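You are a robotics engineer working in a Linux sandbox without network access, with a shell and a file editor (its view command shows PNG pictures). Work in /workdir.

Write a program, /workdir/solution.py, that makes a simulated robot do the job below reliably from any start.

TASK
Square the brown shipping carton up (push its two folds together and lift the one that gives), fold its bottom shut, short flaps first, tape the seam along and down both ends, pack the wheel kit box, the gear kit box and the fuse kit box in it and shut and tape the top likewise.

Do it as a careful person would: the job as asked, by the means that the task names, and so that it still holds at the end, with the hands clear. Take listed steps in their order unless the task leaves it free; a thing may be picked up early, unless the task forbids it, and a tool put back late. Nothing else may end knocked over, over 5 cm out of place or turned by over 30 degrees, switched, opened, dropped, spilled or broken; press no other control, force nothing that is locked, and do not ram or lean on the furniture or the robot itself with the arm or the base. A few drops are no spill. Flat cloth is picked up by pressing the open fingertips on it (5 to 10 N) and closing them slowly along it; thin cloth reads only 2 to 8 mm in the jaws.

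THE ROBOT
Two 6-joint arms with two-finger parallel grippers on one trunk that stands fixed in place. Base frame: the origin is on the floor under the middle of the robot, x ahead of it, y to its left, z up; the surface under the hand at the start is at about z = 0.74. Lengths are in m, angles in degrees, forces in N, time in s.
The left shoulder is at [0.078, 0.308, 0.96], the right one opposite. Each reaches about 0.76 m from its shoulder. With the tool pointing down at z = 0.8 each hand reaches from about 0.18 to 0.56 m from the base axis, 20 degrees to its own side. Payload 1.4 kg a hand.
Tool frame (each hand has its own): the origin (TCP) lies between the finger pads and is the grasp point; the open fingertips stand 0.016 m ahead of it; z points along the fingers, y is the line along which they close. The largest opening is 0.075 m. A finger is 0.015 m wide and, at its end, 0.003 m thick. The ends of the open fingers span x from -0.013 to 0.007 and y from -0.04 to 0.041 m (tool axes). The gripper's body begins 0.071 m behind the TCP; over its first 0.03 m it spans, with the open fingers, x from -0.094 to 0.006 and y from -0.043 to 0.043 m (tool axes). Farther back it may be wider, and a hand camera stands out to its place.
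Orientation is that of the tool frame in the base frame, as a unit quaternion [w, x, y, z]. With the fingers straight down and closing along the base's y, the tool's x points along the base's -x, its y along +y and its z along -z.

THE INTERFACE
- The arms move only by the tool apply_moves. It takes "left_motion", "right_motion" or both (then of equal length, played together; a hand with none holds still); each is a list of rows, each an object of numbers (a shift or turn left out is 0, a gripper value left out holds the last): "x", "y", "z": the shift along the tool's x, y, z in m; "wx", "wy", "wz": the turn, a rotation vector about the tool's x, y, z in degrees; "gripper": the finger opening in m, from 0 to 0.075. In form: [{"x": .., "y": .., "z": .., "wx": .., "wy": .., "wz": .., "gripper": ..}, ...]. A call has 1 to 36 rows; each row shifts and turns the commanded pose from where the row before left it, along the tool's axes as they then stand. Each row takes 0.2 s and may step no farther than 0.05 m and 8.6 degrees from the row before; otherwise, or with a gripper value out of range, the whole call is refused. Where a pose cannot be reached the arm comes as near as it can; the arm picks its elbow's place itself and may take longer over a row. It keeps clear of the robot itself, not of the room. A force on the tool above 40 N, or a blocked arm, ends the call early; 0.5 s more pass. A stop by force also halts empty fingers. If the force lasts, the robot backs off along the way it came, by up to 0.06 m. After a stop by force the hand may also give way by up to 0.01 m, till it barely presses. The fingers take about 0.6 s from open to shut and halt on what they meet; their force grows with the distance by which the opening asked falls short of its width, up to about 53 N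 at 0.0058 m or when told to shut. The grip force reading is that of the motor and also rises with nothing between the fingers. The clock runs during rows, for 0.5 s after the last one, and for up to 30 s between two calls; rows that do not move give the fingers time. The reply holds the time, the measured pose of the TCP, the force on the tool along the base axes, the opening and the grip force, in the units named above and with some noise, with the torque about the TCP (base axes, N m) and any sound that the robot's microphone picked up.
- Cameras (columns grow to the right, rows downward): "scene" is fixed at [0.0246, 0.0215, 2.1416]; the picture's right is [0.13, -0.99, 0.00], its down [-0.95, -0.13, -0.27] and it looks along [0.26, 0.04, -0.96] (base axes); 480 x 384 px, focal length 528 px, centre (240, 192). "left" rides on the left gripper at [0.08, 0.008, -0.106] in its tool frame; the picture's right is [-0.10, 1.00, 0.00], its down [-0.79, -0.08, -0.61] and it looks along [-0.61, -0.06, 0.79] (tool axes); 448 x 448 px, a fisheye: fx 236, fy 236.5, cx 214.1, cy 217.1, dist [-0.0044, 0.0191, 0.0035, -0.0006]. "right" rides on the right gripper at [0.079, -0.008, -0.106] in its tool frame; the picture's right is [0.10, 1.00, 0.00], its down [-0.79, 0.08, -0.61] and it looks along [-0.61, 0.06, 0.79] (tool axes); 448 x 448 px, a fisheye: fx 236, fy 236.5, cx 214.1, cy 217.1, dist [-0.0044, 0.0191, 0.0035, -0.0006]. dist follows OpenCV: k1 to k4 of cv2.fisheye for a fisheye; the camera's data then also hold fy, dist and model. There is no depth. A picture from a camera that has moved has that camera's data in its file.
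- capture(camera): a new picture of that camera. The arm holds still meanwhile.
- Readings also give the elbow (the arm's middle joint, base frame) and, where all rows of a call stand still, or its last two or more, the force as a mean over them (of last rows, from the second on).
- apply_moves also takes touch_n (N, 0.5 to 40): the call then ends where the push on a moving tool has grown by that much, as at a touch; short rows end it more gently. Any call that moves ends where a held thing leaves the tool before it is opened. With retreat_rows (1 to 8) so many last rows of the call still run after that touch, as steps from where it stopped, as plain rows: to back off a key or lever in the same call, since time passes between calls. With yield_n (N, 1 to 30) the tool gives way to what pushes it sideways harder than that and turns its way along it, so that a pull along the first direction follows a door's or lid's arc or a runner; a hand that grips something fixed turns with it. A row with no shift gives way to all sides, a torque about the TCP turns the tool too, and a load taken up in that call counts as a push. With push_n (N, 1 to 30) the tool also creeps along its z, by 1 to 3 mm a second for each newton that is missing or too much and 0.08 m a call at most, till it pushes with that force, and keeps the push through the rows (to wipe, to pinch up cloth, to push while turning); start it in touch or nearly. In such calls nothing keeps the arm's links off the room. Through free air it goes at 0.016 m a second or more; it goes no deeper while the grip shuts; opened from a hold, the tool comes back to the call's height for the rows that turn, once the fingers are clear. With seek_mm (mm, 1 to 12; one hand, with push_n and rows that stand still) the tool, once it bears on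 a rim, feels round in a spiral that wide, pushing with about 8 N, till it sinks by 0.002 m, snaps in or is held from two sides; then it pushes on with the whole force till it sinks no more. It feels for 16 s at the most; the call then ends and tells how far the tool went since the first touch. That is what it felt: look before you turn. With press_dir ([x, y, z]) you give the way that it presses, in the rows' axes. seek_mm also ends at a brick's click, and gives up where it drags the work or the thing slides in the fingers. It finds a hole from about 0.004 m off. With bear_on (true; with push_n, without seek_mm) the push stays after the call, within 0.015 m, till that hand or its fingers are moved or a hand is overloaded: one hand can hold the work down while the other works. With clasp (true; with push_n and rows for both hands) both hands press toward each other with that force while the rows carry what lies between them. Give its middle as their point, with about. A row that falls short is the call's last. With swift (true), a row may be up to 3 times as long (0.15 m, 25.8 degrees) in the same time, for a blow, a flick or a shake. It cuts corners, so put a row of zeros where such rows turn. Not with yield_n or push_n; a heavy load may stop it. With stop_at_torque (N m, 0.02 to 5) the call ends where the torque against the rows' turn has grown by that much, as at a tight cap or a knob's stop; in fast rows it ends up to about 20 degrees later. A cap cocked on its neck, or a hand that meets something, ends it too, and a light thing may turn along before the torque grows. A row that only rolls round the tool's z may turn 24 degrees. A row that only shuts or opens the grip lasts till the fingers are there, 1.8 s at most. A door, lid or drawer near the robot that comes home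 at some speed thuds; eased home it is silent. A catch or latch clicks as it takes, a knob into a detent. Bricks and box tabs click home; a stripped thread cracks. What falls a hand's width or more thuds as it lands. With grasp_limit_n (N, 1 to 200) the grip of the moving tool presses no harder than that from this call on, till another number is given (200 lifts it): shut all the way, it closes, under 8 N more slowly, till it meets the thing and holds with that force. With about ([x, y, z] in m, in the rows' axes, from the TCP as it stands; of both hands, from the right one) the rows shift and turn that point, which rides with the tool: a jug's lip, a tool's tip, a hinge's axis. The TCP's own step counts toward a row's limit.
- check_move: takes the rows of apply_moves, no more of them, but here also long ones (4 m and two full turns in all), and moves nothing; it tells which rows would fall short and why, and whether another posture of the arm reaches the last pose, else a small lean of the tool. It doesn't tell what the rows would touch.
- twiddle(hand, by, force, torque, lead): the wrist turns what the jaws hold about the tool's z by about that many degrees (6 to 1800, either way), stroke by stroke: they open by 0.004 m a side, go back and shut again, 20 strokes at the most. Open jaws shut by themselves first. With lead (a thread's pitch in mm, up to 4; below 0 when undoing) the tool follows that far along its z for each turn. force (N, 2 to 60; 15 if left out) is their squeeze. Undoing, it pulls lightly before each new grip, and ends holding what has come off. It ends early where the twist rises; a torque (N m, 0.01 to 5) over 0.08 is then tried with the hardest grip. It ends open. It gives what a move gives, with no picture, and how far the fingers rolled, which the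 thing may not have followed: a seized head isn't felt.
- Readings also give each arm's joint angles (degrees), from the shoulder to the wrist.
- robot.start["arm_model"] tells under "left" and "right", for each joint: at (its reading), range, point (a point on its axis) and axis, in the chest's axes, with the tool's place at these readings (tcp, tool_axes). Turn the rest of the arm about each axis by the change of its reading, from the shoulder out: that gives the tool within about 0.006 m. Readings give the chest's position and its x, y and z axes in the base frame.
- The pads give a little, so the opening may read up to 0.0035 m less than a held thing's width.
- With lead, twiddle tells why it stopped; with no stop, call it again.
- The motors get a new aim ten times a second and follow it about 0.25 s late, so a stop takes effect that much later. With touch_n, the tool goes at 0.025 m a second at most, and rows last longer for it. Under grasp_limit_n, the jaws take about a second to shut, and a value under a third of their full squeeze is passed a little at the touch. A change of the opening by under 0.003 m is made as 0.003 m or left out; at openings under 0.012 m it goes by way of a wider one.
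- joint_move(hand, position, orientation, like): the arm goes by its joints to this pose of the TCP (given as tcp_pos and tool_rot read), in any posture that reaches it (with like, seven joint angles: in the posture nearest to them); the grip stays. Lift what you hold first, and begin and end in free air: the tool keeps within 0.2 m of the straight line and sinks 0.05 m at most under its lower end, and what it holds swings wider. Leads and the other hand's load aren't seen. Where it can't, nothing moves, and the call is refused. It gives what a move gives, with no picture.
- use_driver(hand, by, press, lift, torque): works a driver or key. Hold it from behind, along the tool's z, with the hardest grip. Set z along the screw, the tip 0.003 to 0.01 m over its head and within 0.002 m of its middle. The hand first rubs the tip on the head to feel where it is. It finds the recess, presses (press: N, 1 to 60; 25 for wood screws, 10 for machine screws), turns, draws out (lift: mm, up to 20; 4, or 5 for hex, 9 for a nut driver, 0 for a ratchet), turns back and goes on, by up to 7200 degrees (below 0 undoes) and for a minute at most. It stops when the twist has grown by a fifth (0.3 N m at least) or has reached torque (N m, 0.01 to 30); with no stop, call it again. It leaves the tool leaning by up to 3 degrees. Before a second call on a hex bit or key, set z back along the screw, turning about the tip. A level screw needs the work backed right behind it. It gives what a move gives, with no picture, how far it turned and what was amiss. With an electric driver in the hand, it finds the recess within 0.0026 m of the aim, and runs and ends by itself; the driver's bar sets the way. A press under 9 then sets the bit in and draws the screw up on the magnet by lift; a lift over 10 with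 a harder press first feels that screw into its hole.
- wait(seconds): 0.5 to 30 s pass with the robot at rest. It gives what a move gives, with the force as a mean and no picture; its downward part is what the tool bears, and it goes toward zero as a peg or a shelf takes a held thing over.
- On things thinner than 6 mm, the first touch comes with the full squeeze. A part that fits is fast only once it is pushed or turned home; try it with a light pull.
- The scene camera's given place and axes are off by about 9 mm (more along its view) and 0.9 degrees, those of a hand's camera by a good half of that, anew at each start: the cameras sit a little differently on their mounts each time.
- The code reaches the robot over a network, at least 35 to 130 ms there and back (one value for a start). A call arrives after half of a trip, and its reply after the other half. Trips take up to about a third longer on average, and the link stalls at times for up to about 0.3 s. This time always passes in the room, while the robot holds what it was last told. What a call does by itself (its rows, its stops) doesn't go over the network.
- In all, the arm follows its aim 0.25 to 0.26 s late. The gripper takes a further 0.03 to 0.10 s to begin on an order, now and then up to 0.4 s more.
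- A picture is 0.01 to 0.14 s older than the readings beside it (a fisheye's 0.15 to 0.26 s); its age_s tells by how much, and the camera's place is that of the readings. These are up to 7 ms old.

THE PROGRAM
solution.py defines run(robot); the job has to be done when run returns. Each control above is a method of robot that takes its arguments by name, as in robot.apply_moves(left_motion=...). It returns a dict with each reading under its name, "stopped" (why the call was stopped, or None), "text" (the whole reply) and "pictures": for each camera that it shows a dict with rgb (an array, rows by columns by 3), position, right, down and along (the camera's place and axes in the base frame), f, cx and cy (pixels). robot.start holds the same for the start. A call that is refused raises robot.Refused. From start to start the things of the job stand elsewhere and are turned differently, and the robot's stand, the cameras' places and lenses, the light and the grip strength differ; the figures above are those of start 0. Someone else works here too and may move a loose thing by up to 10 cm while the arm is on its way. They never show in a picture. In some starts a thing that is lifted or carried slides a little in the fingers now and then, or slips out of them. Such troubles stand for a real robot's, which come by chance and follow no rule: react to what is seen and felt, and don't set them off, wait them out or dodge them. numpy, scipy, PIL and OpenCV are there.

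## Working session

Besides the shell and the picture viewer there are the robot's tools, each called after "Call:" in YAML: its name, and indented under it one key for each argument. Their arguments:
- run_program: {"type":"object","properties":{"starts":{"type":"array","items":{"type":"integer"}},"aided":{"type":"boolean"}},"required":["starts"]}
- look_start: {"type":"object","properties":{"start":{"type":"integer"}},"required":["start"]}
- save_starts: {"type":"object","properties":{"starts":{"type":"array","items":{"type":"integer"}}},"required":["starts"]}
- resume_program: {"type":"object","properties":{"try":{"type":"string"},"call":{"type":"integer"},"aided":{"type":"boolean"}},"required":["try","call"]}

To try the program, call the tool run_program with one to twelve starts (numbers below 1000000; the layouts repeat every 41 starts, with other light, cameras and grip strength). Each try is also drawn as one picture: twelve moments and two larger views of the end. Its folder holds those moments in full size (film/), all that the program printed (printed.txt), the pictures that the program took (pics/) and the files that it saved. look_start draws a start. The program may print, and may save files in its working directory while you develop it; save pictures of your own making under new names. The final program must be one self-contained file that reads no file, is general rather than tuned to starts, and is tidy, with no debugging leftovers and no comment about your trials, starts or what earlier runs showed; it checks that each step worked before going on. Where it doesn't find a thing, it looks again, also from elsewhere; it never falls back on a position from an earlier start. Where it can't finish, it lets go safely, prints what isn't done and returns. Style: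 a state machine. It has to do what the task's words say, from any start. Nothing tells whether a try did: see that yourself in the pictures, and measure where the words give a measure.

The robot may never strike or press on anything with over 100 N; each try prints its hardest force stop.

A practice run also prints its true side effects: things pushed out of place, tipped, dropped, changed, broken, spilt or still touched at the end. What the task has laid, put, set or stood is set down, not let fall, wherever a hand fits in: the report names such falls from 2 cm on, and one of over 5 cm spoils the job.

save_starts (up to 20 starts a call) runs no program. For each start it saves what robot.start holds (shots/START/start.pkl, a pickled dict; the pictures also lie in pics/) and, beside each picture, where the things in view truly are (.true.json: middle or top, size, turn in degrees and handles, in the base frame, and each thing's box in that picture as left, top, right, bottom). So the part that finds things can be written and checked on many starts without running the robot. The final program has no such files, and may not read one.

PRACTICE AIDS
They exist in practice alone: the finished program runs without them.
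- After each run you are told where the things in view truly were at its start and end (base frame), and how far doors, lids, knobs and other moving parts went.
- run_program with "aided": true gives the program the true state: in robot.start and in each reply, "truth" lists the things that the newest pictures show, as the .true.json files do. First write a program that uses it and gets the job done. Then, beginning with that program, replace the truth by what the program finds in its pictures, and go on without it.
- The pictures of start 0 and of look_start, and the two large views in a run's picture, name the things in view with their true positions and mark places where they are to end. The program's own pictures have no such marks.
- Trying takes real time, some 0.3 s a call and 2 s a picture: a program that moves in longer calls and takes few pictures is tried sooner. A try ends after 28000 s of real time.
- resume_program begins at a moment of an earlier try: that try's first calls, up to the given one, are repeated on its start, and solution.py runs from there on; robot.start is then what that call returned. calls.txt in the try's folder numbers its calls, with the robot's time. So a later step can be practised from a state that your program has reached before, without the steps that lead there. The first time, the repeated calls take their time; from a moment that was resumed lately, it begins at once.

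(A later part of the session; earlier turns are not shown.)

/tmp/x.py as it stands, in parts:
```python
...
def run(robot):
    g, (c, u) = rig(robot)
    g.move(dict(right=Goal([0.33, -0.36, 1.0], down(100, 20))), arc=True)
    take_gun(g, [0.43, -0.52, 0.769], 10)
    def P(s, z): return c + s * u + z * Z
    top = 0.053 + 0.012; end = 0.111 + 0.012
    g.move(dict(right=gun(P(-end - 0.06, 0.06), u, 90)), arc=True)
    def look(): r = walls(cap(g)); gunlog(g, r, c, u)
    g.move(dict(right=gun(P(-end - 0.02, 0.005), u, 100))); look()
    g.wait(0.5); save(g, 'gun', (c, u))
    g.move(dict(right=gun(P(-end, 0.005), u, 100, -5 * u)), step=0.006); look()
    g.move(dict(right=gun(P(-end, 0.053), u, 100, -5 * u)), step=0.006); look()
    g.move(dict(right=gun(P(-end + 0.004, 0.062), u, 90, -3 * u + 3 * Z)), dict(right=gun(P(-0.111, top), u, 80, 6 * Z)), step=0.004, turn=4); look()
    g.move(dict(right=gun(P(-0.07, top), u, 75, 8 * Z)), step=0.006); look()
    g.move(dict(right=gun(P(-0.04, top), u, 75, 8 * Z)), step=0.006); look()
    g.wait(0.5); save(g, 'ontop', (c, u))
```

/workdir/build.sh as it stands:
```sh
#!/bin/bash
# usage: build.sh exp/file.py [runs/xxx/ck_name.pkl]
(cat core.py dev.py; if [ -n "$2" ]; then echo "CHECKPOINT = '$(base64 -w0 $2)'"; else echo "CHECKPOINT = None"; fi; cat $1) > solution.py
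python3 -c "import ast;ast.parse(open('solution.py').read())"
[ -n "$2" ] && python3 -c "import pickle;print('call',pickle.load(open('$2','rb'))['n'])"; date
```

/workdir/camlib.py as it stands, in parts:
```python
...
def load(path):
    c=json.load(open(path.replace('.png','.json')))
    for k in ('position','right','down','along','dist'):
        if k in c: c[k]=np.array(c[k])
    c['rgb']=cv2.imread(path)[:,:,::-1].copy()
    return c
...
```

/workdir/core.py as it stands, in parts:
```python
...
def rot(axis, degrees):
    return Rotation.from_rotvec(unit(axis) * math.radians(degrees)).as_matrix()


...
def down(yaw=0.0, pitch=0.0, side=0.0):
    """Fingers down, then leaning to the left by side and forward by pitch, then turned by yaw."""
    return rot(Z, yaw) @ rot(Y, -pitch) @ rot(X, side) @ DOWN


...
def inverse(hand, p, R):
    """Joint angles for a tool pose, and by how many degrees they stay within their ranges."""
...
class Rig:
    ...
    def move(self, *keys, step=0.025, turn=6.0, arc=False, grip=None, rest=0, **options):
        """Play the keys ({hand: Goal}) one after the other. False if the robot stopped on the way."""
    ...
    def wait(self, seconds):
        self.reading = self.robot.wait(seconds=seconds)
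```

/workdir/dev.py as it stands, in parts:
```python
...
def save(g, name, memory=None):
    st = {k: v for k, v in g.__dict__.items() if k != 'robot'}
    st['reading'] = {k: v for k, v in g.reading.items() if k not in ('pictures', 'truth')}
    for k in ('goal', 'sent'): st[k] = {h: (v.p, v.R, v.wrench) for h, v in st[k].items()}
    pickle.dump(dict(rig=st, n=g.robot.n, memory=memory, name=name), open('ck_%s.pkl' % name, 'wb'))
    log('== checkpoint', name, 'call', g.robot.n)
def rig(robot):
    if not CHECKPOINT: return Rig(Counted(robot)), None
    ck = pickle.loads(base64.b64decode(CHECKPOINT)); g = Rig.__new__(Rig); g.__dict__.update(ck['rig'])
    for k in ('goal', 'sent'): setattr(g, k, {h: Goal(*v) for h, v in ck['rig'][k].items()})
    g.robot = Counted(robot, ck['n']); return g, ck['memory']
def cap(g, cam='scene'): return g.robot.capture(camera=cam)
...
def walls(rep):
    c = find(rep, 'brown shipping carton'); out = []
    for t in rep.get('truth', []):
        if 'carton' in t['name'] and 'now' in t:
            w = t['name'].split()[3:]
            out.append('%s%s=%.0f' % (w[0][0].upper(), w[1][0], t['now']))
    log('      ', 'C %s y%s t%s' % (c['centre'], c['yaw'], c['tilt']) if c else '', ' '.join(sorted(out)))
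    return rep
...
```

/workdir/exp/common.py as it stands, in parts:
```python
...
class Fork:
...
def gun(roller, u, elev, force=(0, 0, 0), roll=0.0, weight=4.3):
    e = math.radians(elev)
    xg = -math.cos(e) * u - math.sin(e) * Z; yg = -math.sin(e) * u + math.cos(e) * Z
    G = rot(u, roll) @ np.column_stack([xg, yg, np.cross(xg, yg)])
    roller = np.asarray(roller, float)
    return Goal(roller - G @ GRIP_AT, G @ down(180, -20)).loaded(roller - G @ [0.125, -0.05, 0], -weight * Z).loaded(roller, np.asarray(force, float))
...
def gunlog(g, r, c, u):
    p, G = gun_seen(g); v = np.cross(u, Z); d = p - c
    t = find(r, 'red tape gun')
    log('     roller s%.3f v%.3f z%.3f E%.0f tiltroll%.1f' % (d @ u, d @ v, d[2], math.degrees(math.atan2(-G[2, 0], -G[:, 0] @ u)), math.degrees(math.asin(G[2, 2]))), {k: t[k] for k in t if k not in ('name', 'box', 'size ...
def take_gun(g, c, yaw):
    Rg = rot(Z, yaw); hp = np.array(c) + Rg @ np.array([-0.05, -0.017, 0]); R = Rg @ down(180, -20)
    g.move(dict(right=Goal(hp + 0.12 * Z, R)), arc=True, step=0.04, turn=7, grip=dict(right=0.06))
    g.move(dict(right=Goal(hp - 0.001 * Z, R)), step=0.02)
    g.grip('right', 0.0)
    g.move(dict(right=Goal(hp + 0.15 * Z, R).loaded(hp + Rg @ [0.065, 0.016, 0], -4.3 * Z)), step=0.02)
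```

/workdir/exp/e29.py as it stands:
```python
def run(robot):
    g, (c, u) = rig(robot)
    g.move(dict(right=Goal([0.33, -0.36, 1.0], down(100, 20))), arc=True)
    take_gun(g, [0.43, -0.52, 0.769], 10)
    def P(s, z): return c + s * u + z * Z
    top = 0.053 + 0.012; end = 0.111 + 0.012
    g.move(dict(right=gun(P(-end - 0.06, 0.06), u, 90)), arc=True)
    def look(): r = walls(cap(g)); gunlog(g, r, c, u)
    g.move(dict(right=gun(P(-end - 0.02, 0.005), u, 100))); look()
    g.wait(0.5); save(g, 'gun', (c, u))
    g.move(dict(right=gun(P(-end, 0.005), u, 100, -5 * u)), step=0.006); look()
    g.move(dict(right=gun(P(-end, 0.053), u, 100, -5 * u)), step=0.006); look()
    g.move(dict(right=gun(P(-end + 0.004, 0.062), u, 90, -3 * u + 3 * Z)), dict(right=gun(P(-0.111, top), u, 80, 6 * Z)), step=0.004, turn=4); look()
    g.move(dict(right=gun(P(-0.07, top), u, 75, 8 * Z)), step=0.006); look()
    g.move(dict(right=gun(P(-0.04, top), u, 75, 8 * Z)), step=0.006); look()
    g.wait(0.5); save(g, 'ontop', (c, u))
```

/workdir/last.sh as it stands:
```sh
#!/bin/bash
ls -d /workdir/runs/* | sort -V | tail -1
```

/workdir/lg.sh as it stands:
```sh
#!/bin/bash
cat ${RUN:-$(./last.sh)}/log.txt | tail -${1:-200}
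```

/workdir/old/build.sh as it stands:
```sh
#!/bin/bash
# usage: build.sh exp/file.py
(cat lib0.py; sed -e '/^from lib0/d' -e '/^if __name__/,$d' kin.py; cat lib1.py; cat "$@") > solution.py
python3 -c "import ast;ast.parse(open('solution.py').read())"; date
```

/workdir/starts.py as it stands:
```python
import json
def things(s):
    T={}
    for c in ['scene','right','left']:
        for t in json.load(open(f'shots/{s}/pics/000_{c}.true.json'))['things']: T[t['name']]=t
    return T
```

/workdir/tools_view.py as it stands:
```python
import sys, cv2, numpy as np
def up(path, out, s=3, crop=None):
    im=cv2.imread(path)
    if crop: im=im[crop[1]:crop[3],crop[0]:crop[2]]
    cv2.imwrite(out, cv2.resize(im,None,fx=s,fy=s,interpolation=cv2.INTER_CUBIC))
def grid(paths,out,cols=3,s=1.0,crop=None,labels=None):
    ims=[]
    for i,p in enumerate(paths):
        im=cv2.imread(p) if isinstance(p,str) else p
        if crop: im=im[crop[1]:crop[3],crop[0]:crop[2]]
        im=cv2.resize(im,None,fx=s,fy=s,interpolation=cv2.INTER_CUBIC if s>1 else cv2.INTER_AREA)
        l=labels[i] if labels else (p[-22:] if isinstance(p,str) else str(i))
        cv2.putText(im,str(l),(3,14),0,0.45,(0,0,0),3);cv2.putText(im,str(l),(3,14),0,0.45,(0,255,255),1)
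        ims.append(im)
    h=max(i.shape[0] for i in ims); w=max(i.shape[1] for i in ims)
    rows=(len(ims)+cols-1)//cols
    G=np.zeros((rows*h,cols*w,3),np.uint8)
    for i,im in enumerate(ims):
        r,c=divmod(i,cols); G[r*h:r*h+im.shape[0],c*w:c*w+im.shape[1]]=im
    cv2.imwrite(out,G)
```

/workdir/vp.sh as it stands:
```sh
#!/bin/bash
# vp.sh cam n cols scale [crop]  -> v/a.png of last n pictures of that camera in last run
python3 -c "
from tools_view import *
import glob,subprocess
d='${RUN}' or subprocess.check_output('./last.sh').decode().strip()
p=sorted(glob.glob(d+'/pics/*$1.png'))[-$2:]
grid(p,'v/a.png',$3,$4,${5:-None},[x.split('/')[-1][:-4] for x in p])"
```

View /workdir/v/a.png

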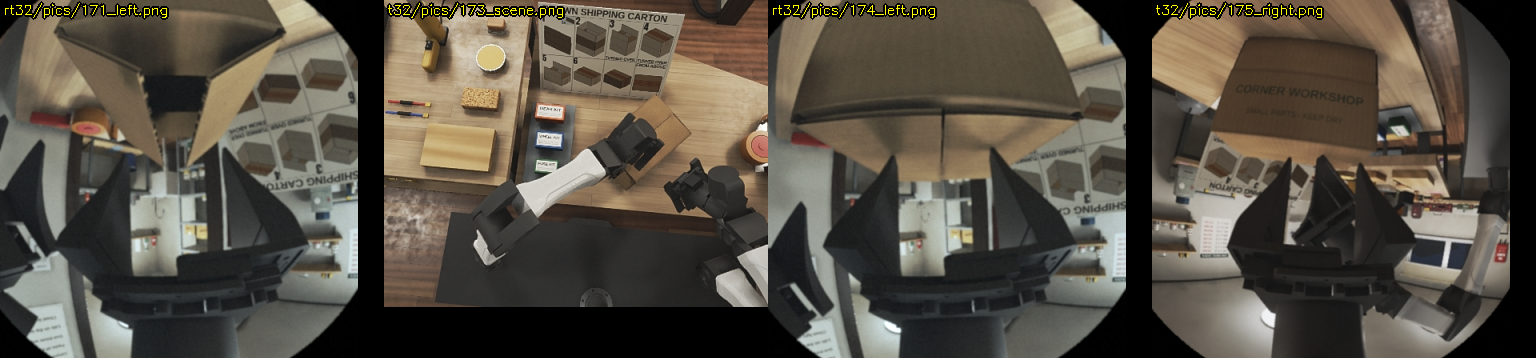

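```bash
cd /workdir && python3 - <<'E'
from core import *
import starts
for c,yaw in (([0.493,-0.562,0.769],19),([0.43,-0.52,0.769],10)):
    Rg=rot(Z,yaw); hp=np.array(c)+Rg@[-0.05,-0.017,0]
    for R in (Rg@down(180,-20),Rg@down(0,20),Rg@down(180,-35)):
        for dz in (0,0.12): print(np.round(inverse('right',hp+dz*Z,R)[0]), end=' ')
        print()
import collections
L=[]
for s in range(40):
    T=starts.things(s)
    w=T.get('wheel kit box'); g=T.get('red tape gun'); c=T.get('brown shipping carton')
    print(s,w and w['centre'],'gun',g and (g['centre'],g['yaw']),'C',c and (c['centre'],c['yaw']))
E
head -12 runs/00[7-9]*/log.txt runs/00[7-9]*/printed.txt 2>/dev/null | cut -c1-200 | head -60; cat t_gun.py
```

```text
[-48.  51.  88.  33.  72. 115.] [-48.  39.  79.  54.  72. 115.] 
[-39.  55.  72.  42.  73. -56.] [-39.  48.  57.  64.  73. -56.] 
[-52.  52.  95.  21.  57. 113.] [-52.  37.  89.  40.  57. 113.] 
[-49.  35. 119.  16.  73. 122.] [-49.  19. 110.  41.  73. 122.] 
[-39.  38. 105.  24.  75. -47.] [-39.  26.  93.  48.  75. -47.] 
[-54.  38. 126.  -0.  59. 121.] [-54.  18. 120.  25.  59. 121.] 
0 [0.425, 0.135, 0.765] gun None C ([0.444, -0.206, 0.742], -105.0)
1 [0.425, 0.185, 0.765] gun None C ([0.371, -0.18, 0.742], -62.0)
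2 [0.525, 0.085, 0.765] gun None C ([0.503, -0.281, 0.742], -78.0)
3 [0.475, 0.185, 0.765] gun None C ([0.446, -0.193, 0.742], -76.0)
4 [0.475, 0.135, 0.765] gun None C ([0.508, -0.215, 0.742], -91.0)
5 [0.475, 0.235, 0.765] gun None C ([0.512, -0.101, 0.742], -81.0)
6 [0.375, 0.235, 0.765] gun None C ([0.35, -0.13, 0.742], -76.0)
7 [0.425, 0.235, 0.765] gun None C ([0.381, -0.137, 0.742], -95.0)
8 [0.525, 0.235, 0.765] gun None C ([0.517, -0.105, 0.742], -82.0)
9 [0.425, 0.185, 0.765] gun None C ([0.402, -0.155, 0.742], -96.0)
10 [0.475, 0.285, 0.765] gun None C ([0.517, -0.09, 0.742], -79.0)
11 [0.475, 0.135, 0.765] gun None C ([0.438, -0.206, 0.742], -85.0)
12 [0.425, 0.285, 0.765] gun None C ([0.4, -0.076, 0.742], -100.0)
13 [0.525, 0.185, 0.765] gun None C ([0.521, -0.167, 0.742], -91.0)
14 [0.475, 0.085, 0.765] gun None C ([0.462, -0.256, 0.742], -98.0)
15 [0.525, 0.235, 0.765] gun None C ([0.525, -0.11, 0.742], -90.0)
16 [0.425, 0.235, 0.765] gun None C ([0.396, -0.136, 0.742], -106.0)
17 [0.475, 0.185, 0.765] gun None C ([0.485, -0.179, 0.742], -81.0)
18 [0.525, 0.185, 0.765] gun None C ([0.523, -0.147, 0.742], -87.0)
19 [0.575, 0.135, 0.765] gun None C ([0.541, -0.23, 0.742], -100.0)
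20 [0.475, 0.185, 0.765] gun None C ([0.486, -0.192, 0.742], -89.0)
21 [0.475, 0.285, 0.765] gun None C ([0.473, -0.085, 0.742], -76.0)
22 [0.425, 0.235, 0.765] gun None C ([0.397, -0.137, 0.742], -76.0)
23 [0.475, 0.085, 0.765] gun None C ([0.435, -0.259, 0.742], -73.0)
24 [0.525, 0.135, 0.765] gun None C ([0.527, -0.215, 0.742], -96.0)
25 [0.475, 0.185, 0.765] gun None C ([0.421, -0.17, 0.742], -84.0)
26 [0.475, 0.135, 0.765] gun None C ([0.49, -0.225, 0.742], -76.0)
27 [0.425, 0.285, 0.765] gun None C ([0.396, -0.071, 0.742], -87.0)
28 [0.475, 0.085, 0.765] gun None C None
29 [0.475, 0.135, 0.765] gun None C ([0.471, -0.208, 0.742], -94.0)
30 [0.475, 0.185, 0.765] gun None C ([0.488, -0.156, 0.742], -80.0)
31 [0.425, 0.185, 0.765] gun None C ([0.461, -0.184, 0.742], -75.0)
32 [0.425, 0.185, 0.765] gun None C ([0.425, -0.16, 0.742], -90.0)
33 [0.525, 0.235, 0.765] gun None C ([0.488, -0.14, 0.742], -70.0)
34 [0.525, 0.135, 0.765] gun None C ([0.484, -0.206, 0.742], -67.0)
35 [0.425, 0.235, 0.765] gun None C ([0.377, -0.128, 0.742], -81.0)
36 [0.475, 0.135, 0.765] gun None C ([0.454, -0.232, 0.742], -84.0)
37 [0.475, 0.185, 0.765] gun None C ([0.517, -0.184, 0.742], -99.0)
38 [0.475, 0.235, 0.765] gun None C ([0.493, -0.099, 0.742], -86.0)
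39 [0.375, 0.285, 0.765] gun None C ([0.375, -0.06, 0.742], -90.0)
==> runs/009_start4/log.txt <==
t32.0 r p[0.4896 -0.2148 0.8777] e[5.8 -3.0 16.3] er[-1.5 -4.0 -0.3] F[-0.2 -0.1 4.2] T[-0.21, -0.17, -0.14] g0.0218/57 q[1, 31, 150, -78, 49, -69] 
t32.9 r p[0.4973 -0.2176 0.8861] e[13.5 -5.8 24.7] er[-4.1 -10.1 -0.9] F[-0.4 0.3 -2.8] T[-0.43, -0.67, -0.12] g0.0218/57 q[0, 28, 148, -73, 48, -66] 
      red tape gun [0.538, -0.245, 0.884] y-25.0 t95
t33.9 r p[0.5073 -0.2191 0.8998] e[23.5 -7.3 38.4] er[-5.3 -14.3 -0.9] F[0.4 1.5 0.0] T[-0.54, -0.76, -0.1] g0.0218/57 q[-1, 24, 144, -64, 46, -61] 
      red tape gun [0.547, -0.245, 0.892] y-23.0 t96
t36.1 r p[0.4492 -0.1807 0.9014] e[26.0 -3.9 40.0] er[-3.5 -13.9 0.0] F[2.2 -0.3 0.6] T[-0.46, -0.68, -0.09] g0.0218/57 q[7, 18, 157, -74, 52, -57] 
      red tape gun [0.489, -0.206, 0.893] y-21.0 t98
t39.2 r p[0.4064 -0.1811 0.9418] e[-16.8 -4.3 -39.6] er[-0.7 7.1 -1.1] F[-0.3 -0.7 -8.3] T[0.05, -0.03, -0.01] g0.0218/57 q[7, -12, 151, -21, 52, -50] 
      red tape gun [0.435, -0.205, 0.912] y-31.0 t90

==> runs/007_start4/printed.txt <==
t21.2 r p[0.2963 -0.1020 0.8317] e[-3.7 -2.0 11.7] er[-0.2 -0.2 -2.1] F[-1.5 -1.6 -2.9] T[-0.42, 0.36, 0.06] g0.0218/57 q[39, 29, 104, 51, 91, 9] 
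(array([ 23.76180438,  38.4162382 ,  89.91178014,  16.76062637,
        37.56980162, -48.63566424]), np.float64(35.569801617894605))
t21.9 l p[0.4768 0.0295 0.9521] e[-0.3 35.5 72.1] er[29.1 1.2 -0.6] F[6.6 -3.0 1.6] T[0.08, -0.01, -0.06] g0.0750/0 q[28, 46, 47, 72, 62, -58] 
(array([ 35.38453849,  71.91939061,  13.76      ,  91.21945054,
        60.14586311, -83.7885504 ]), -9.366592694319941)
t22.8 l p[0.4799 0.0260 0.9498] e[15.6 68.4 66.7] er[-1.5 1.3 29.8] F[9.8 -4.6 2.7] T[0.13, 0.02, 0.03] g0.0750/0 q[28, 46, 48, 70, 62, -58] 
(array([ 43.00990347,  68.39865838,  13.76      ,  90.98292309,
        82.70501637, -46.55237308]), -67.39176474752017)
t24.0 l p[0.4937 0.0190 0.9791] e[15.8 94.4 49.3] er[-18.7 -0.9 8.9] F[-2.3 2.0 -1.6] T[-0.1, -0.03, -0.07] g0.0750/0 q[29, 59, 17, 86, 68, -48] 
t26.0 l p[0.4003 0.2087 0.9514] e[-19.7 88.7 -18.6] er[-14.8 0.6 12.1] F[5.6 0.6 0.8] T[0.05, -0.03, 0.08] g0.0750/0 q[1, 10, 104, 55, 46, -72] 
t29.6 r p[0.3986 -0.1412 0.8317] e[-1.4 -1.2 1.7] er[-0.6 -1.1 -4.8] F[4.3 3.9 -5.9] T[-0.43, -0.16, -0.07] g0.0218/58 q[32, 30, 102, 48, 91, -83] 

==> runs/008_start4/printed.txt <==
t3.6 l p[0.4440 0.1075 0.9486] e[-6.0 7.5 -1.4] er[1.6 1.4 1.8] F[-6.6 1.6 -2.0] T[0.15, 0.08, 0.07] g0.0750/0 q[18, 22, 89, 48, 57, -53] 
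t9.2 r p[0.4464 -0.5903 0.8719] e[-4.9 4.1 2.9] er[-0.4 0.9 0.9] F[-4.6 5.7 -0.6] T[-0.01, 0.1, -0.02] g0.0601/0 q[-47, 39, 82, 51, 73, 114] 
t9.9 r p[0.4496 -0.5929 0.8698] e[-5.5 4.7 3.1] er[-0.3 1.2 0.6] F[-4.7 5.2 -0.4] T[-0.03, 0.08, 0.04] g0.0601/0 q[-47, 40, 81, 51, 72, 115] 
t10.7 r p[0.4512 -0.5943 0.8688] e[-5.3 4.5 2.8] er[-0.2 1.2 0.2] F[-4.7 7.1 0.8] T[-0.04, 0.1, 0.04] g0.0601/0 q[-48, 40, 81, 50, 72, 115] 
t12.4 r p[0.4525 -0.5947 0.7774] e[1.2 -0.3 11.4] er[0.1 -0.3 -0.2] F[-0.1 -0.5 2.3] T[0.07, 0.03, -0.01] g0.0601/0 q[-48, 50, 87, 34, 72, 115] 
t13.2 r p[0.4546 -0.5964 0.7712] e[4.3 -2.3 14.3] er[-0.5 -1.0 -0.2] F[0.2 -1.1 2.6] T[0.1, 0.02, 0.03] g0.0601/0 q[-48, 51, 88, 32, 72, 115] 
t13.9 r p[0.4530 -0.5957 0.7653] e[5.4 -3.3 12.6] er[-0.5 -1.3 -0.2] F[-1.0 1.7 3.0] T[0.05, -0.06, -0.07] g0.0601/0 q[-48, 51, 88, 32, 72, 115] 
t15.1 r p[0.4514 -0.5927 0.7648] e[3.8 -0.3 12.1] er[0.2 -1.2 0.1] F[0.3 -0.1 4.1] T[0.1, 0.32, 0.01] g0.0218/57 q[-48, 51, 88, 33, 71, 115] 
t17.2 r p[0.4374 -0.5912 0.8608] e[-13.9 3.2 -38.2] er[1.3 5.4 -0.3] F[0.0 0.7 -7.4] T[-0.16, 0.19, -0.04] g0.0218/57 q[-48, 42, 79, 56, 75, 115] 
    {'name': 'red tape gun', 'centre': [0.481, -0.567, 0.859], 'size': [0.307, 0.125, 0.058], 'yaw': 17.0, 'tilt': 6, 'foot_top_z': [0.814, 0.904]}
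t25.2 r p[0.4722 -0.2264 0.9444] e[-16.6 -4.4 -49.7] er[2.0 12.7 -2.5] F[6.4 -1.9 -5.0] T[0.15, 0.45, -0.09] g0.0218/57 q[0, 0, 141, -24, 51, -58] 
t26.0 r p[0.4694 -0.2166 0.9493] e[-14.4 -4.8 -52.1] er[2.2 13.6 -2.7] F[6.2 -0.5 -3.8] T[0.15, 0.43, -0.11] g0.0218/57 q[1, 0, 143, -26, 50, -63] 

==> runs/009_start4/printed.txt <==
from geo import *
exec(open('lib1.py').read())
import itertools
for top in (0.918,0.843):
 for cx,cy in ((0.40,-0.10),(0.40,-0.02),(0.45,-0.1),(0.35,-0.05)):
  for pull in (90,110,130,150,165,180):
    u=rot(Z,pull)@X; C=np.array([cx,cy,top]); out=[]
    for r,e in [(C-0.122*u-0.05*Z,110),(C-0.122*u-0.05*Z,90),(C-0.11*u+0.012*Z,70),(C+0.012*Z,50),(C+0.122*u+0.012*Z,45),(C+0.122*u-0.05*Z,20),(C+0.122*u-0.05*Z,-10),(C+0.122*u-0.05*Z,-30)]:
        q,m=ik('right',*gun_pose(r,pull,e,(0.19,-0.0335,0),20,True)); k=np.argmin(np.minimum(q-LIM[:,0],LIM[:,1]-q))
        out.append('%4d(J%d)'%(m,k+1))
    print(top,cx,cy,pull,' '.join(out))
```

```bash
cd /workdir && cat starts.py; python3 - <<'E'
import pickle,starts
from core import *
st=pickle.load(open('shots/0/start.pkl','rb'))
print([j['range'] for j in st['arm_model']['right']['joints']] if isinstance(st['arm_model']['right'],dict) and 'joints' in st['arm_model']['right'] else st['arm_model']['right'])
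print(list(starts.things(0)))
for s in range(40):
    T=starts.things(s); g=[v for k,v in T.items() if 'gun' in k]; w=T['wheel kit box']['centre']
    if not g: print(s,'none'); continue
    g=g[0]; Rg=rot(Z,g['yaw']); hp=np.array(g['centre'])+Rg@[-0.05,-0.017,0]
    print(s,w[:2],g['centre'],g['yaw'],'J6 G2 %.0f'%(inverse('right',hp,Rg@down(180,-20))[0][5]%360))
E
cat > dry.py <<'E'
"""dry run of solution.py on a robot that does as told"""
import sys, runpy, pickle, numpy as np, os
from scipy.spatial.transform import Rotation as R
import core
class Robot:
    class Refused(Exception): pass
    def __init__(s): s.start=pickle.load(open('/workdir/shots/32/start.pkl','rb')); s.t=0
    def __getattr__(s,n):
        def f(**k):
            r=dict(s.start); r['text']=''; r['stopped']=None; r['truth']=[]
            s.t+=0.5+0.2*max([len(v) for v in k.values() if isinstance(v,list)]+[0]); r['time']=s.t
            return r
        return f
os.chdir('/tmp'); m=runpy.run_path('/workdir/solution.py'); G=m['run'].__globals__
def show(g,hands):
    for h in hands:
        q,mg=core.inverse(h,g.sent[h].p,g.sent[h].R); print('#%d'%g.robot.n,h[0],np.round(g.goal[h].p,3),np.round(q),'m%.0f'%mg)
G['show']=show; G['gunlog']=lambda *a:None
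m['run'](Robot())
E
```

```text
import json
def things(s):
    T={}
    for c in ['scene','right','left']:
        for t in json.load(open(f'shots/{s}/pics/000_{c}.true.json'))['things']: T[t['name']]=t
    return T
{'at': [-0.18, 3.68, 0.0, 97.44, 78.6, 90.76, -0.6], 'range': [[-148.0, 173.0], [-88.0, 118.0], [0.0, 0.0], [2.0, 175.0], [-88.0, 88.0], [2.0, 178.0], [-118.0, 118.0]], 'point': [[0.06, -0.3, -0.0409], [0.08, -0.3, 0.0], [0.08, -0.3, 0.0], [0.0969, -0.3001, 0.2635], [0.3489, -0.3009, 0.2751], [0.3888, -0.301, 0.2013], [0.3495, -0.3014, 0.1658]], 'axis': [[0.0, 0.0, 1.0], [0.0031, 1.0, 0.0], [0.0, 0.0, 0.0], [0.0031, 1.0, 0.0], [0.0031, 1.0, 0.0], [-1.0, 0.0031, -0.0049], [0.0048, -0.0133, -0.9999]], 'slides': [False, False, False, False, False, False, False], 'tcp': [0.3061, -0.3034, 0.0346], 'tool_axes': [[-1.0, -0.0075, -0.0047], [-0.0074, 0.9999, -0.0133], [0.0048, -0.0133, -0.9999]]}
['brown shipping carton', 'wheel kit box', 'brown shipping carton inside', 'gear kit box', 'fuse kit box', 'oak board', 'brown shipping carton back bottom flap', 'battery lead', 'brown shipping carton right bottom flap', 'brown shipping carton back wall', 'sanding block', 'brown shipping carton front bottom flap', 'brown shipping carton left bottom flap', 'brown shipping carton back top flap', 'brown shipping carton left wall']
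0 none
1 none
2 none
3 noneTraceback (most recent call last):
  File "<stdin>", line 9, in <module>
KeyError: 'yaw'
```

```bash
cd /workdir && sed -i 's/take_gun(g, \[0.43, -0.52, 0.769\], 10)/take_gun(g, [0.43, -0.52, 0.769], 10, 9)/; s/down(100, 20))), arc=True)/down(100, 25))), arc=True)/; s/\[0.33, -0.36, 1.0\]/[0.33, -0.36, 0.97]/' exp/e29.py && sed -i 's/def take_gun(g, c, yaw):/def take_gun(g, c, yaw, extra=0):/; s/R = Rg @ down(180, -20)$/R = Rg @ down(180 + extra, -20)/' exp/common.py && sed -i "s/down(100, 25)/down(-20, 15)/" exp/e29.py && cat exp/common.py exp/e29.py > /tmp/x.py; ./build.sh /tmp/x.py runs/035_start32/ck_held.pkl; python3 dry.py
```

```text
call 140
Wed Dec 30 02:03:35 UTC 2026
#141 r [ 0.33 -0.36  0.97] [-13.  -2. 108.  60.  93.   8.] m28
#142 r [ 0.384 -0.545  0.889] [-51.  23. 104.  44.  70. 113.] m5
#143 r [ 0.384 -0.545  0.768] [-51.  39. 114.  20.  70. 113.] m5
#145 r [ 0.384 -0.545  0.919] [-51.  18.  99.  52.  67. 113.] m5
#146 r [ 0.576 -0.253  1.116] [ -7.  17.  71.  24.  39. -26.] m37
#147 r [ 0.571 -0.247  1.052] [ -9.  21.  85.  13.  35. -17.] m33
#150 r [ 0.557 -0.234  1.052] [-5. 15. 92. 18. 31. -9.] m29
#152 r [ 0.557 -0.234  1.1  ] [-5. 16. 78. 29. 31. -9.] m29
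#154 r [ 0.5   -0.179  1.124] [  6.  -2. 100.  17.  57. -26.] m55
#156 r [ 0.459 -0.139  1.123] [ 15. -10. 111.  15.  67. -24.] m64
#158 r [ 0.437 -0.119  1.123] [ 21. -13. 113.  15.  72. -22.] m62
```

Call:
resume_program:
  try: "035_start32"
  call: 140
  aided: true

```text
start 32: the program ran to its end; ended at 282 s after 20 calls; force stops 0; side effects: order carton back bottom is still touched; order carton front bottom is still touched; order gun is still touched; picture: runs/037_start32/film.png
truly, at the start (base frame, m): brown shipping carton middle [0.425, -0.16, 0.742], turned -90.0 degrees; wheel kit box middle [0.425, 0.185, 0.765], turned -90.0 degrees; brown shipping carton inside top [0.38, -0.16, 0.818], turned -90.0 degrees; gear kit box middle [0.517, 0.185, 0.768], turned -90.0 degrees; fuse kit box middle [0.337, 0.185, 0.762], turned -90.0 degrees; oak board middle [0.35, 0.44, 0.865], turned -90.0 degrees; battery lead middle [0.444, 0.623, 0.854], turned -90.0 degrees; brown shipping carton back wall middle [0.425, -0.31, 0.751], turned to 178.0 degrees (shut 90.0, open 0.0); battery lead middle [0.48, 0.623, 0.854], turned -90.0 degrees; brown shipping carton back bottom flap middle [0.336, -0.31, 0.751], turned to 0.0 degrees (shut 90.0, open 0.0); sanding block middle [0.51, 0.4, 0.865], turned -90.0 degrees; brown shipping carton back top flap middle [0.514, -0.31, 0.751], turned to 0.0 degrees (shut 90.0, open 0.0); brown shipping carton front bottom flap middle [0.336, -0.16, 0.742], turned to 0.0 degrees (shut 90.0, open 0.0); brown shipping carton left wall middle [0.425, -0.125, 0.748], turned to 2.0 degrees (shut 90.0, open 0.0); brown shipping carton left bottom flap middle [0.34, -0.125, 0.748], turned to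 0.0 degrees (shut 90.0, open 0.0); brown shipping carton front top flap middle [0.514, -0.16, 0.742], turned to 0.0 degrees (shut 90.0, open 0.0)
truly, at the end (base frame, m): brown shipping carton middle [0.365, -0.155, 0.866], turned -44.0 degrees; wheel kit box middle [0.425, 0.185, 0.765], turned -90.0 degrees; brown shipping carton inside top [0.418, -0.1, 0.911], turned -44.0 degrees; gear kit box middle [0.52, 0.192, 0.768], turned -91.0 degrees; fuse kit box middle [0.337, 0.185, 0.762], turned -90.0 degrees; brown shipping carton left bottom flap middle [0.366, -0.052, 0.909], turned to 96.8 degrees (shut 90.0, open 0.0); brown shipping carton front bottom flap middle [0.391, -0.128, 0.918], turned to 88.6 degrees (shut 90.0, open 0.0); red tape gun middle [0.483, -0.196, 1.051], turned -64.0 degrees; brown shipping carton back bottom flap middle [0.45, -0.077, 0.917], turned to 90.5 degrees (shut 90.0, open 0.0); brown shipping carton left wall middle [0.34, -0.025, 0.866], turned to 87.4 degrees (shut 90.0, open 0.0); brown shipping carton back wall middle [0.476, -0.05, 0.866], turned to 92.6 degrees (shut 90.0, open 0.0); brown shipping carton right bottom flap middle [0.475, -0.153, 0.91], turned to 95.3 degrees (shut 90.0, open 0.0); brown shipping carton left top flap middle [0.341, -0.025, 0.782], turned to 1.0 degrees (shut 90.0, open 0.0); brown shipping carton right wall middle [0.501, -0.18, 0.866], turned to 87.4 degrees (shut 90.0, open 0.0); order board middle [0.425, 0.185, 0.744], turned -90.0 degrees; carton leaflet middle [0.71, 0.03, 0.873], turned -90.0 degrees
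truly, parts that move: brown shipping carton back wall turns from 90 (shut) to 0 (open) degrees: 178 at the start, 92.6 to 178 on the way, 92.6 at the end; brown shipping carton back bottom flap turns from 90 (shut) to 0 (open) degrees: 0 at the start, 0 to 90.5 on the way, 90.5 at the end; brown shipping carton back top flap turns from 90 (shut) to 0 (open) degrees: 0 at the start, 0 to 0 on the way, 0 at the end; brown shipping carton front bottom flap turns from 90 (shut) to 0 (open) degrees: 0 at the start, 0 to 88.6 on the way, 88.6 at the end; brown shipping carton left wall turns from 90 (shut) to 0 (open) degrees: 2 at the start, 2 to 87.4 on the way, 87.4 at the end; brown shipping carton left bottom flap turns from 90 (shut) to 0 (open) degrees: 0 at the start, 0 to 96.8 on the way, 96.8 at the end; brown shipping carton front top flap turns from 90 (shut) to 0 (open) degrees: 0 at the start, 0 to 0.9 on the way, 0.8 at the end; brown shipping carton right bottom flap turns from 90 (shut) to 0 (open) degrees: 95.3 at the start, 95.3 to 95.3 on the way, 95.3 at the end
```

```bash
cd /workdir && ./lg.sh; ./vp.sh scene 6 3 2 "(240,80,460,270)"
```

```text
#141 t247 r p[0.3316 -0.3604 0.9688] e[2 -0 -1] er[-0.1 -0.0 0.5] F[-4 1 -3] g55.1 q[-12 -3 109 59 92 7] 
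#142 t252 r p[0.3844 -0.5465 0.8904] e[1 -1 1] er[-0.9 -0.2 0.9] F[-3 5 -0] g60.1 q[-50 22 105 45 72 111] 
#143 t254 r p[0.3818 -0.5442 0.7682] e[-2 1 0] er[0.6 0.1 -0.7] F[0 -1 2] g60.1 q[-50 38 114 22 71 112] 
#145 t257 r p[0.3849 -0.5524 0.9195] e[1 -7 0] er[-1.0 0.0 -1.2] F[-0 0 -7] g21.8 q[-50 20 101 51 72 113] 
#146 t264 r p[0.5745 -0.2547 1.1165] e[-2 -2 1] er[0.7 0.9 -0.7] F[-1 1 -8] g21.8 q[-8 20 73 28 41 -24] 
#147 t265 r p[0.5676 -0.2497 1.0554] e[-3 -2 3] er[-0.3 0.5 -0.7] F[1 1 -1] g21.8 q[-8 21 86 18 38 -18] 
       C [0.365, -0.156, 0.866] y-44.0 t90 Bb=90 Bw=93 Fb=88 Ft=1 Lb=97 Lt=1 Lw=87 Rb=95 Rt=-0 Rw=87
     roller s-0.142 v-0.005 z0.008 E100 tiltroll0.5 {'centre': [0.574, -0.255, 1.005], 'yaw': 134.0, 'tilt': 90, 'foot_top_z': [0.843, 1.167], 'handles': [[0.573, -0.255, 1.1]]} []
== checkpoint gun call 149
   >> ['heard: rip']
#150 t268 r p[0.5552 -0.2347 1.0485] e[-1 -1 -4] er[0.6 1.4 -0.0] F[11 -7 -2] g21.8 q[-7 18 91 15 38 -16] 
       C [0.365, -0.155, 0.866] y-44.0 t90 Bb=90 Bw=93 Fb=88 Ft=1 Lb=97 Lt=1 Lw=87 Rb=95 Rt=-0 Rw=87
     roller s-0.118 v-0.003 z0.003 E101 tiltroll0.5 {'centre': [0.563, -0.246, 0.996], 'yaw': 136.0, 'tilt': 90, 'foot_top_z': [0.834, 1.159], 'handles': [[0.563, -0.246, 1.091]]} []
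   >> ['heard: rip']
#152 t270 r p[0.5569 -0.2310 1.0944] e[0 3 -6] er[0.5 0.7 0.1] F[1 -4 -8] g21.8 q[-6 18 81 24 38 -16] 
       C [0.365, -0.155, 0.866] y-44.0 t90 Bb=90 Bw=93 Fb=88 Ft=1 Lb=97 Lt=1 Lw=87 Rb=95 Rt=-0 Rw=87
     roller s-0.119 v0.002 z0.048 E101 tiltroll0.1 {'centre': [0.565, -0.242, 1.042], 'yaw': 134.0, 'tilt': 90, 'foot_top_z': [0.88, 1.205], 'handles': [[0.564, -0.242, 1.137]]} []
#154 t275 r p[0.5049 -0.1934 1.0889] e[4 -14 -35] er[-3.5 4.6 -2.6] F[10 -2 0] g21.8 q[5 1 100 19 58 -27] 
       C [0.365, -0.155, 0.866] y-44.0 t90 Bb=90 Bw=93 Fb=88 Ft=1 Lb=97 Lt=1 Lw=87 Rb=95 Rt=-0 Rw=87
     roller s-0.120 v-0.026 z0.031 E81 tiltroll5.7 {'centre': [0.519, -0.217, 1.042], 'yaw': -76.0, 'tilt': 84, 'foot_top_z': [0.878, 1.206], 'handles': [[0.502, -0.187, 1.131]]} []
#156 t278 r p[0.4762 -0.1702 1.0873] e[17 -31 -36] er[-7.6 1.5 -5.6] F[11 -4 -0] g21.8 q[14 -8 110 14 72 -30] 
       C [0.365, -0.155, 0.866] y-44.0 t90 Bb=90 Bw=93 Fb=88 Ft=1 Lb=97 Lt=1 Lw=87 Rb=95 Rt=-0 Rw=87
     roller s-0.117 v-0.034 z0.032 E71 tiltroll6.3 {'centre': [0.495, -0.202, 1.046], 'yaw': -66.0, 'tilt': 83, 'foot_top_z': [0.878, 1.214], 'handles': [[0.47, -0.158, 1.126]]} []
#158 t280 r p[0.4623 -0.1605 1.0901] e[25 -42 -33] er[-10.5 -0.7 -7.5] F[13 -6 -1] g22.1 q[18 -11 113 13 80 -30] 
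       C [0.365, -0.155, 0.866] y-44.0 t90 Bb=90 Bw=93 Fb=89 Ft=1 Lb=97 Lt=1 Lw=87 Rb=95 Rt=-0 Rw=87
     roller s-0.111 v-0.040 z0.038 E68 tiltroll6.5 {'centre': [0.483, -0.196, 1.051], 'yaw': -64.0, 'tilt': 84, 'foot_top_z': [0.884, 1.219], 'handles': [[0.454, -0.146, 1.127]]} []
== checkpoint ontop call 160
```

View /workdir/v/a.png

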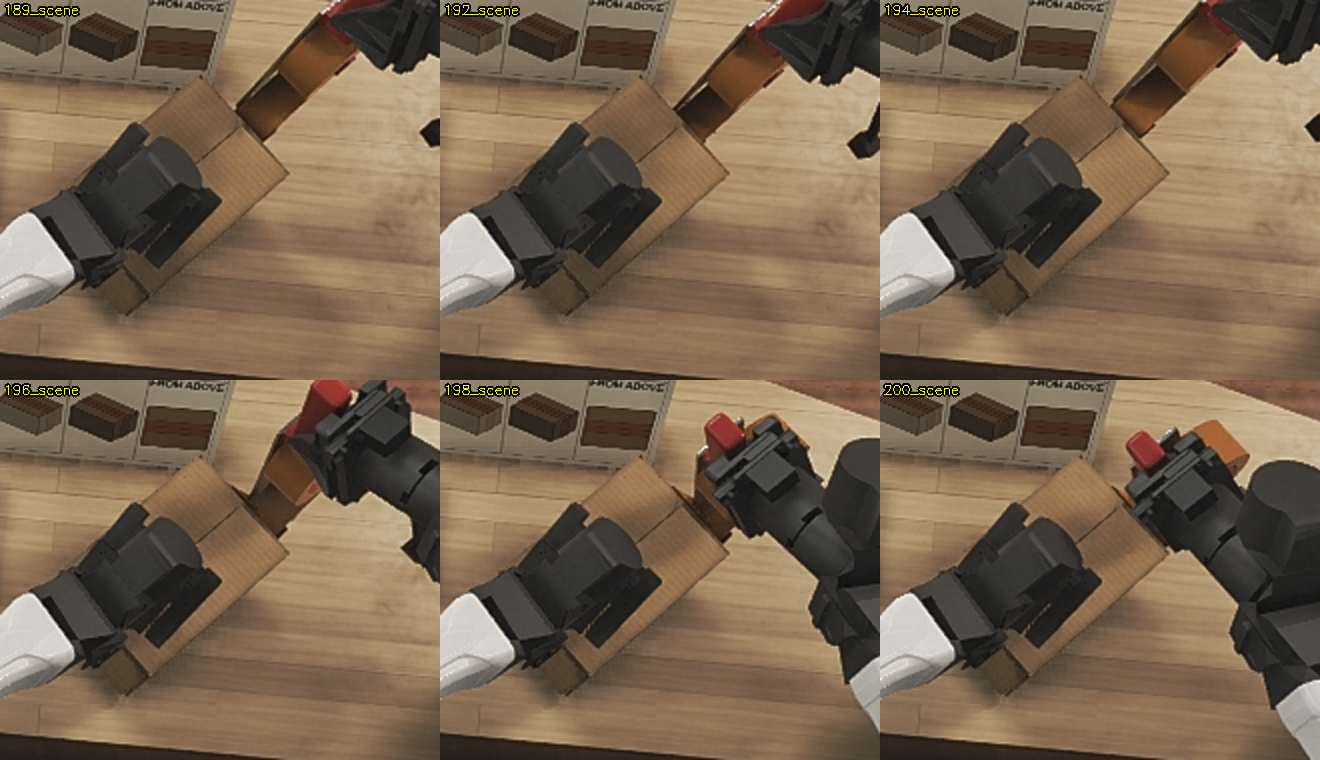

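```bash
cd /workdir
cat > exp/e30.py <<'E'
def run(robot):
    g, (c, u) = rig(robot)
    def P(s, z): return c + s * u + z * Z
    top = 0.053 + 0.012; end = 0.111 + 0.012
    def look(cam='scene'): r = walls(cap(g, cam)); gunlog(g, r, c, u)
    def G(s, z, E, F=(0, 0, 0)): return dict(right=gun(P(s, z), u, E, F))
    g.move(G(-end, 0.005, 100, -4 * u), step=0.006)
    g.move(G(-end, 0.045, 95, -4 * u), G(-end, 0.07, 88, -1.5 * u), step=0.006); look()
    g.move(G(-0.10, 0.07, 80), G(-0.095, top, 78, 6 * Z), step=0.004, turn=4); look()
    g.move(G(-0.04, top, 75, 8 * Z), step=0.006); look()
    g.wait(0.5); save(g, 'ontop', (c, u))
    L = Fork(c, u, 0.055)
    g.move(dict(left=L(0.042, 0.03, w=0.07))); look()
    g.move(dict(left=L(-0.05, 0.05, w=0.0, roll=35)), grip=dict(left=0)); look()
    g.move(dict(left=L(0.012, 0.02, w=0.0, roll=35)), dict(left=L(0.012, 0.003, 0, 10, w=0.0, roll=35)), step=0.012); look()
    g.move(G(0.04, top, 60, 8 * Z), step=0.006); look()
    g.move(G(0.10, top, 40, 8 * Z), step=0.006); look()
    g.wait(0.5); save(g, 'nearend', (c, u))
    g.move(G(end + 0.003, top, 20, 2 * Z), G(end + 0.003, 0.045, 10, 0 * Z), G(end, 0.04, 8, 4 * u), step=0.004, turn=4); look()
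    g.move(G(end, 0.0, 5, 4 * u), step=0.006); look()
    g.move(G(end, 0.0, 25, 4 * u), G(end + 0.008, 0.0, 45, 4 * u), step=0.006, turn=4); look()
    g.move(G(end + 0.04, 0.0, 45), step=0.006); look()
    g.move(G(end + 0.04, 0.11, 45), step=0.02)
    g.move(dict(left=L(-0.03, 0.08, w=0.0, roll=20))); look(); look('left')
E
cat exp/common.py exp/e30.py > /tmp/x.py; ./build.sh /tmp/x.py runs/037_start32/ck_gun.pkl; python3 dry.py
```

```text
call 149
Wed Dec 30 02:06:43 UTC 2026
#150 r [ 0.557 -0.234  1.052] [ -5.  15.  91.  17.  32. -10.] m30
#151 r [ 0.528 -0.206  1.127] [ -0.   5.  85.  20.  46. -21.] m44
#153 r [ 0.484 -0.164  1.124] [  9.  -6. 104.  17.  60. -26.] m58
#155 r [ 0.437 -0.119  1.123] [ 21. -13. 113.  17.  72. -22.] m62
#158 l [ 0.374 -0.058  0.957] [50. 17. 95. 23. 95.  5.] m65
#160 l [0.466 0.038 0.976] [19. 29. 82. 35. 47.  2.] m45
#162 l [ 0.423 -0.007  0.929] [ 28.  29. 104.  21.  58.   9.] m56
#164 r [ 0.344 -0.029  1.112] [ 54. -18. 123.   9. 107. -25.] m52
#166 r [0.259 0.053 1.079] [ 82.  -5. 122.  -7. 138. -33.] m40
#169 r [0.214 0.096 1.032] [ 92.  11. 122. -30. 154. -55.] m24
#170 r [0.2   0.11  0.966] [ 93.  30. 127. -60. 162. -81.] m16
#172 r [0.198 0.112 0.916] [ 94.  42. 125. -74. 162. -86.] m14
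#174 r [0.246 0.065 1.024] [ 81.  -3. 127. -14. 144. -35.] m34
#176 r [0.223 0.087 1.024] [ 88.   3. 121. -14. 145. -28.] m33
#178 r [0.223 0.087 1.134] [ 88.  -3. 100.  12. 145. -28.] m33
#179 l [0.451 0.022 1.007] [26. 20. 81. 39. 65. -1.] m49
```

```bash
cd /workdir && sed -i 's/G(end + 0.003, top, 20, 2 \* Z), G(end + 0.003, 0.045, 10, 0 \* Z), G(end, 0.04, 8, 4 \* u)/G(end + 0.003, top, 25, 2 * Z), G(end + 0.003, 0.045, 15, 0 * Z), G(end, 0.04, 15, 4 * u)/; s/G(end, 0.0, 5, 4 \* u)/G(end, 0.012, 15, 4 * u)/; s/G(end, 0.0, 25, 4 \* u), G(end + 0.008, 0.0, 45, 4 \* u)/G(end, 0.012, 25, 4 * u), G(end + 0.008, 0.005, 45, 4 * u)/' exp/e30.py; cat exp/common.py exp/e30.py > /tmp/x.py; ./build.sh /tmp/x.py runs/037_start32/ck_gun.pkl
```

```text
call 149
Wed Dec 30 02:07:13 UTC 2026
```

Call:
resume_program:
  try: "037_start32"
  call: 149
  aided: true

```text
start 32: the program ran to its end; ended at 317 s after 31 calls; force stops 0; side effects: order gun is still touched; picture: runs/038_start32/film.png
truly, at the start (base frame, m): brown shipping carton middle [0.425, -0.16, 0.742], turned -90.0 degrees; wheel kit box middle [0.425, 0.185, 0.765], turned -90.0 degrees; brown shipping carton inside top [0.38, -0.16, 0.818], turned -90.0 degrees; gear kit box middle [0.517, 0.185, 0.768], turned -90.0 degrees; fuse kit box middle [0.337, 0.185, 0.762], turned -90.0 degrees; oak board middle [0.35, 0.44, 0.865], turned -90.0 degrees; battery lead middle [0.444, 0.623, 0.854], turned -90.0 degrees; brown shipping carton back wall middle [0.425, -0.31, 0.751], turned to 178.0 degrees (shut 90.0, open 0.0); battery lead middle [0.48, 0.623, 0.854], turned -90.0 degrees; brown shipping carton back bottom flap middle [0.336, -0.31, 0.751], turned to 0.0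 degrees (shut 90.0, open 0.0); sanding block middle [0.51, 0.4, 0.865], turned -90.0 degrees; brown shipping carton back top flap middle [0.514, -0.31, 0.751], turned to 0.0 degrees (shut 90.0, open 0.0); brown shipping carton front bottom flap middle [0.336, -0.16, 0.742], turned to 0.0 degrees (shut 90.0, open 0.0); brown shipping carton left wall middle [0.425, -0.125, 0.748], turned to 2.0 degrees (shut 90.0, open 0.0); brown shipping carton left bottom flap middle [0.34, -0.125, 0.748], turned to 0.0 degrees (shut 90.0, open 0.0); brown shipping carton front top flap middle [0.514, -0.16, 0.742], turned to 0.0 degrees (shut 90.0, open 0.0)
truly, at the end (base frame, m): brown shipping carton middle [0.374, -0.162, 0.866], turned -42.0 degrees; wheel kit box middle [0.425, 0.185, 0.765], turned -90.0 degrees; brown shipping carton inside top [0.425, -0.105, 0.911], turned -42.0 degrees; gear kit box middle [0.52, 0.192, 0.768], turned -91.0 degrees; fuse kit box middle [0.337, 0.185, 0.762], turned -90.0 degrees; red tape gun middle [0.256, 0.059, 1.104], turned -43.0 degrees; brown shipping carton back bottom flap middle [0.456, -0.081, 0.917], turned to 90.4 degrees (shut 90.0, open 0.0); brown shipping carton left bottom flap middle [0.372, -0.059, 0.909], turned to 96.8 degrees (shut 90.0, open 0.0); brown shipping carton back wall middle [0.481, -0.052, 0.866], turned to 92.6 degrees (shut 90.0, open 0.0); brown shipping carton left wall middle [0.345, -0.032, 0.866], turned to 87.4 degrees (shut 90.0, open 0.0); brown shipping carton front bottom flap middle [0.399, -0.134, 0.917], turned to 90.4 degrees (shut 90.0, open 0.0); brown shipping carton right bottom flap middle [0.484, -0.155, 0.91], turned to 95.3 degrees (shut 90.0, open 0.0); brown shipping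 carton back top flap middle [0.481, -0.053, 0.778], turned to 1.7 degrees (shut 90.0, open 0.0); brown shipping carton left top flap middle [0.345, -0.033, 0.782], turned to 1.0 degrees (shut 90.0, open 0.0); order board middle [0.425, 0.185, 0.744], turned -90.0 degrees; carton leaflet middle [0.71, 0.03, 0.873], turned -90.0 degrees
truly, parts that move: brown shipping carton back wall turns from 90 (shut) to 0 (open) degrees: 178 at the start, 92.6 to 178 on the way, 92.6 at the end; brown shipping carton back bottom flap turns from 90 (shut) to 0 (open) degrees: 0 at the start, 0 to 90.5 on the way, 90.4 at the end; brown shipping carton back top flap turns from 90 (shut) to 0 (open) degrees: 0 at the start, 0 to 1.7 on the way, 1.7 at the end; brown shipping carton front bottom flap turns from 90 (shut) to 0 (open) degrees: 0 at the start, 0 to 90.5 on the way, 90.4 at the end; brown shipping carton left wall turns from 90 (shut) to 0 (open) degrees: 2 at the start, 2 to 87.4 on the way, 87.4 at the end; brown shipping carton left bottom flap turns from 90 (shut) to 0 (open) degrees: 0 at the start, 0 to 96.8 on the way, 96.8 at the end; brown shipping carton front top flap turns from 90 (shut) to 0 (open) degrees: 0 at the start, -0.5 to 3 on the way, 1 at the end; brown shipping carton right bottom flap turns from 90 (shut) to 0 (open) degrees: 95.3 at the start, 95.3 to 95.3 on the way, 95.3 at the end
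```

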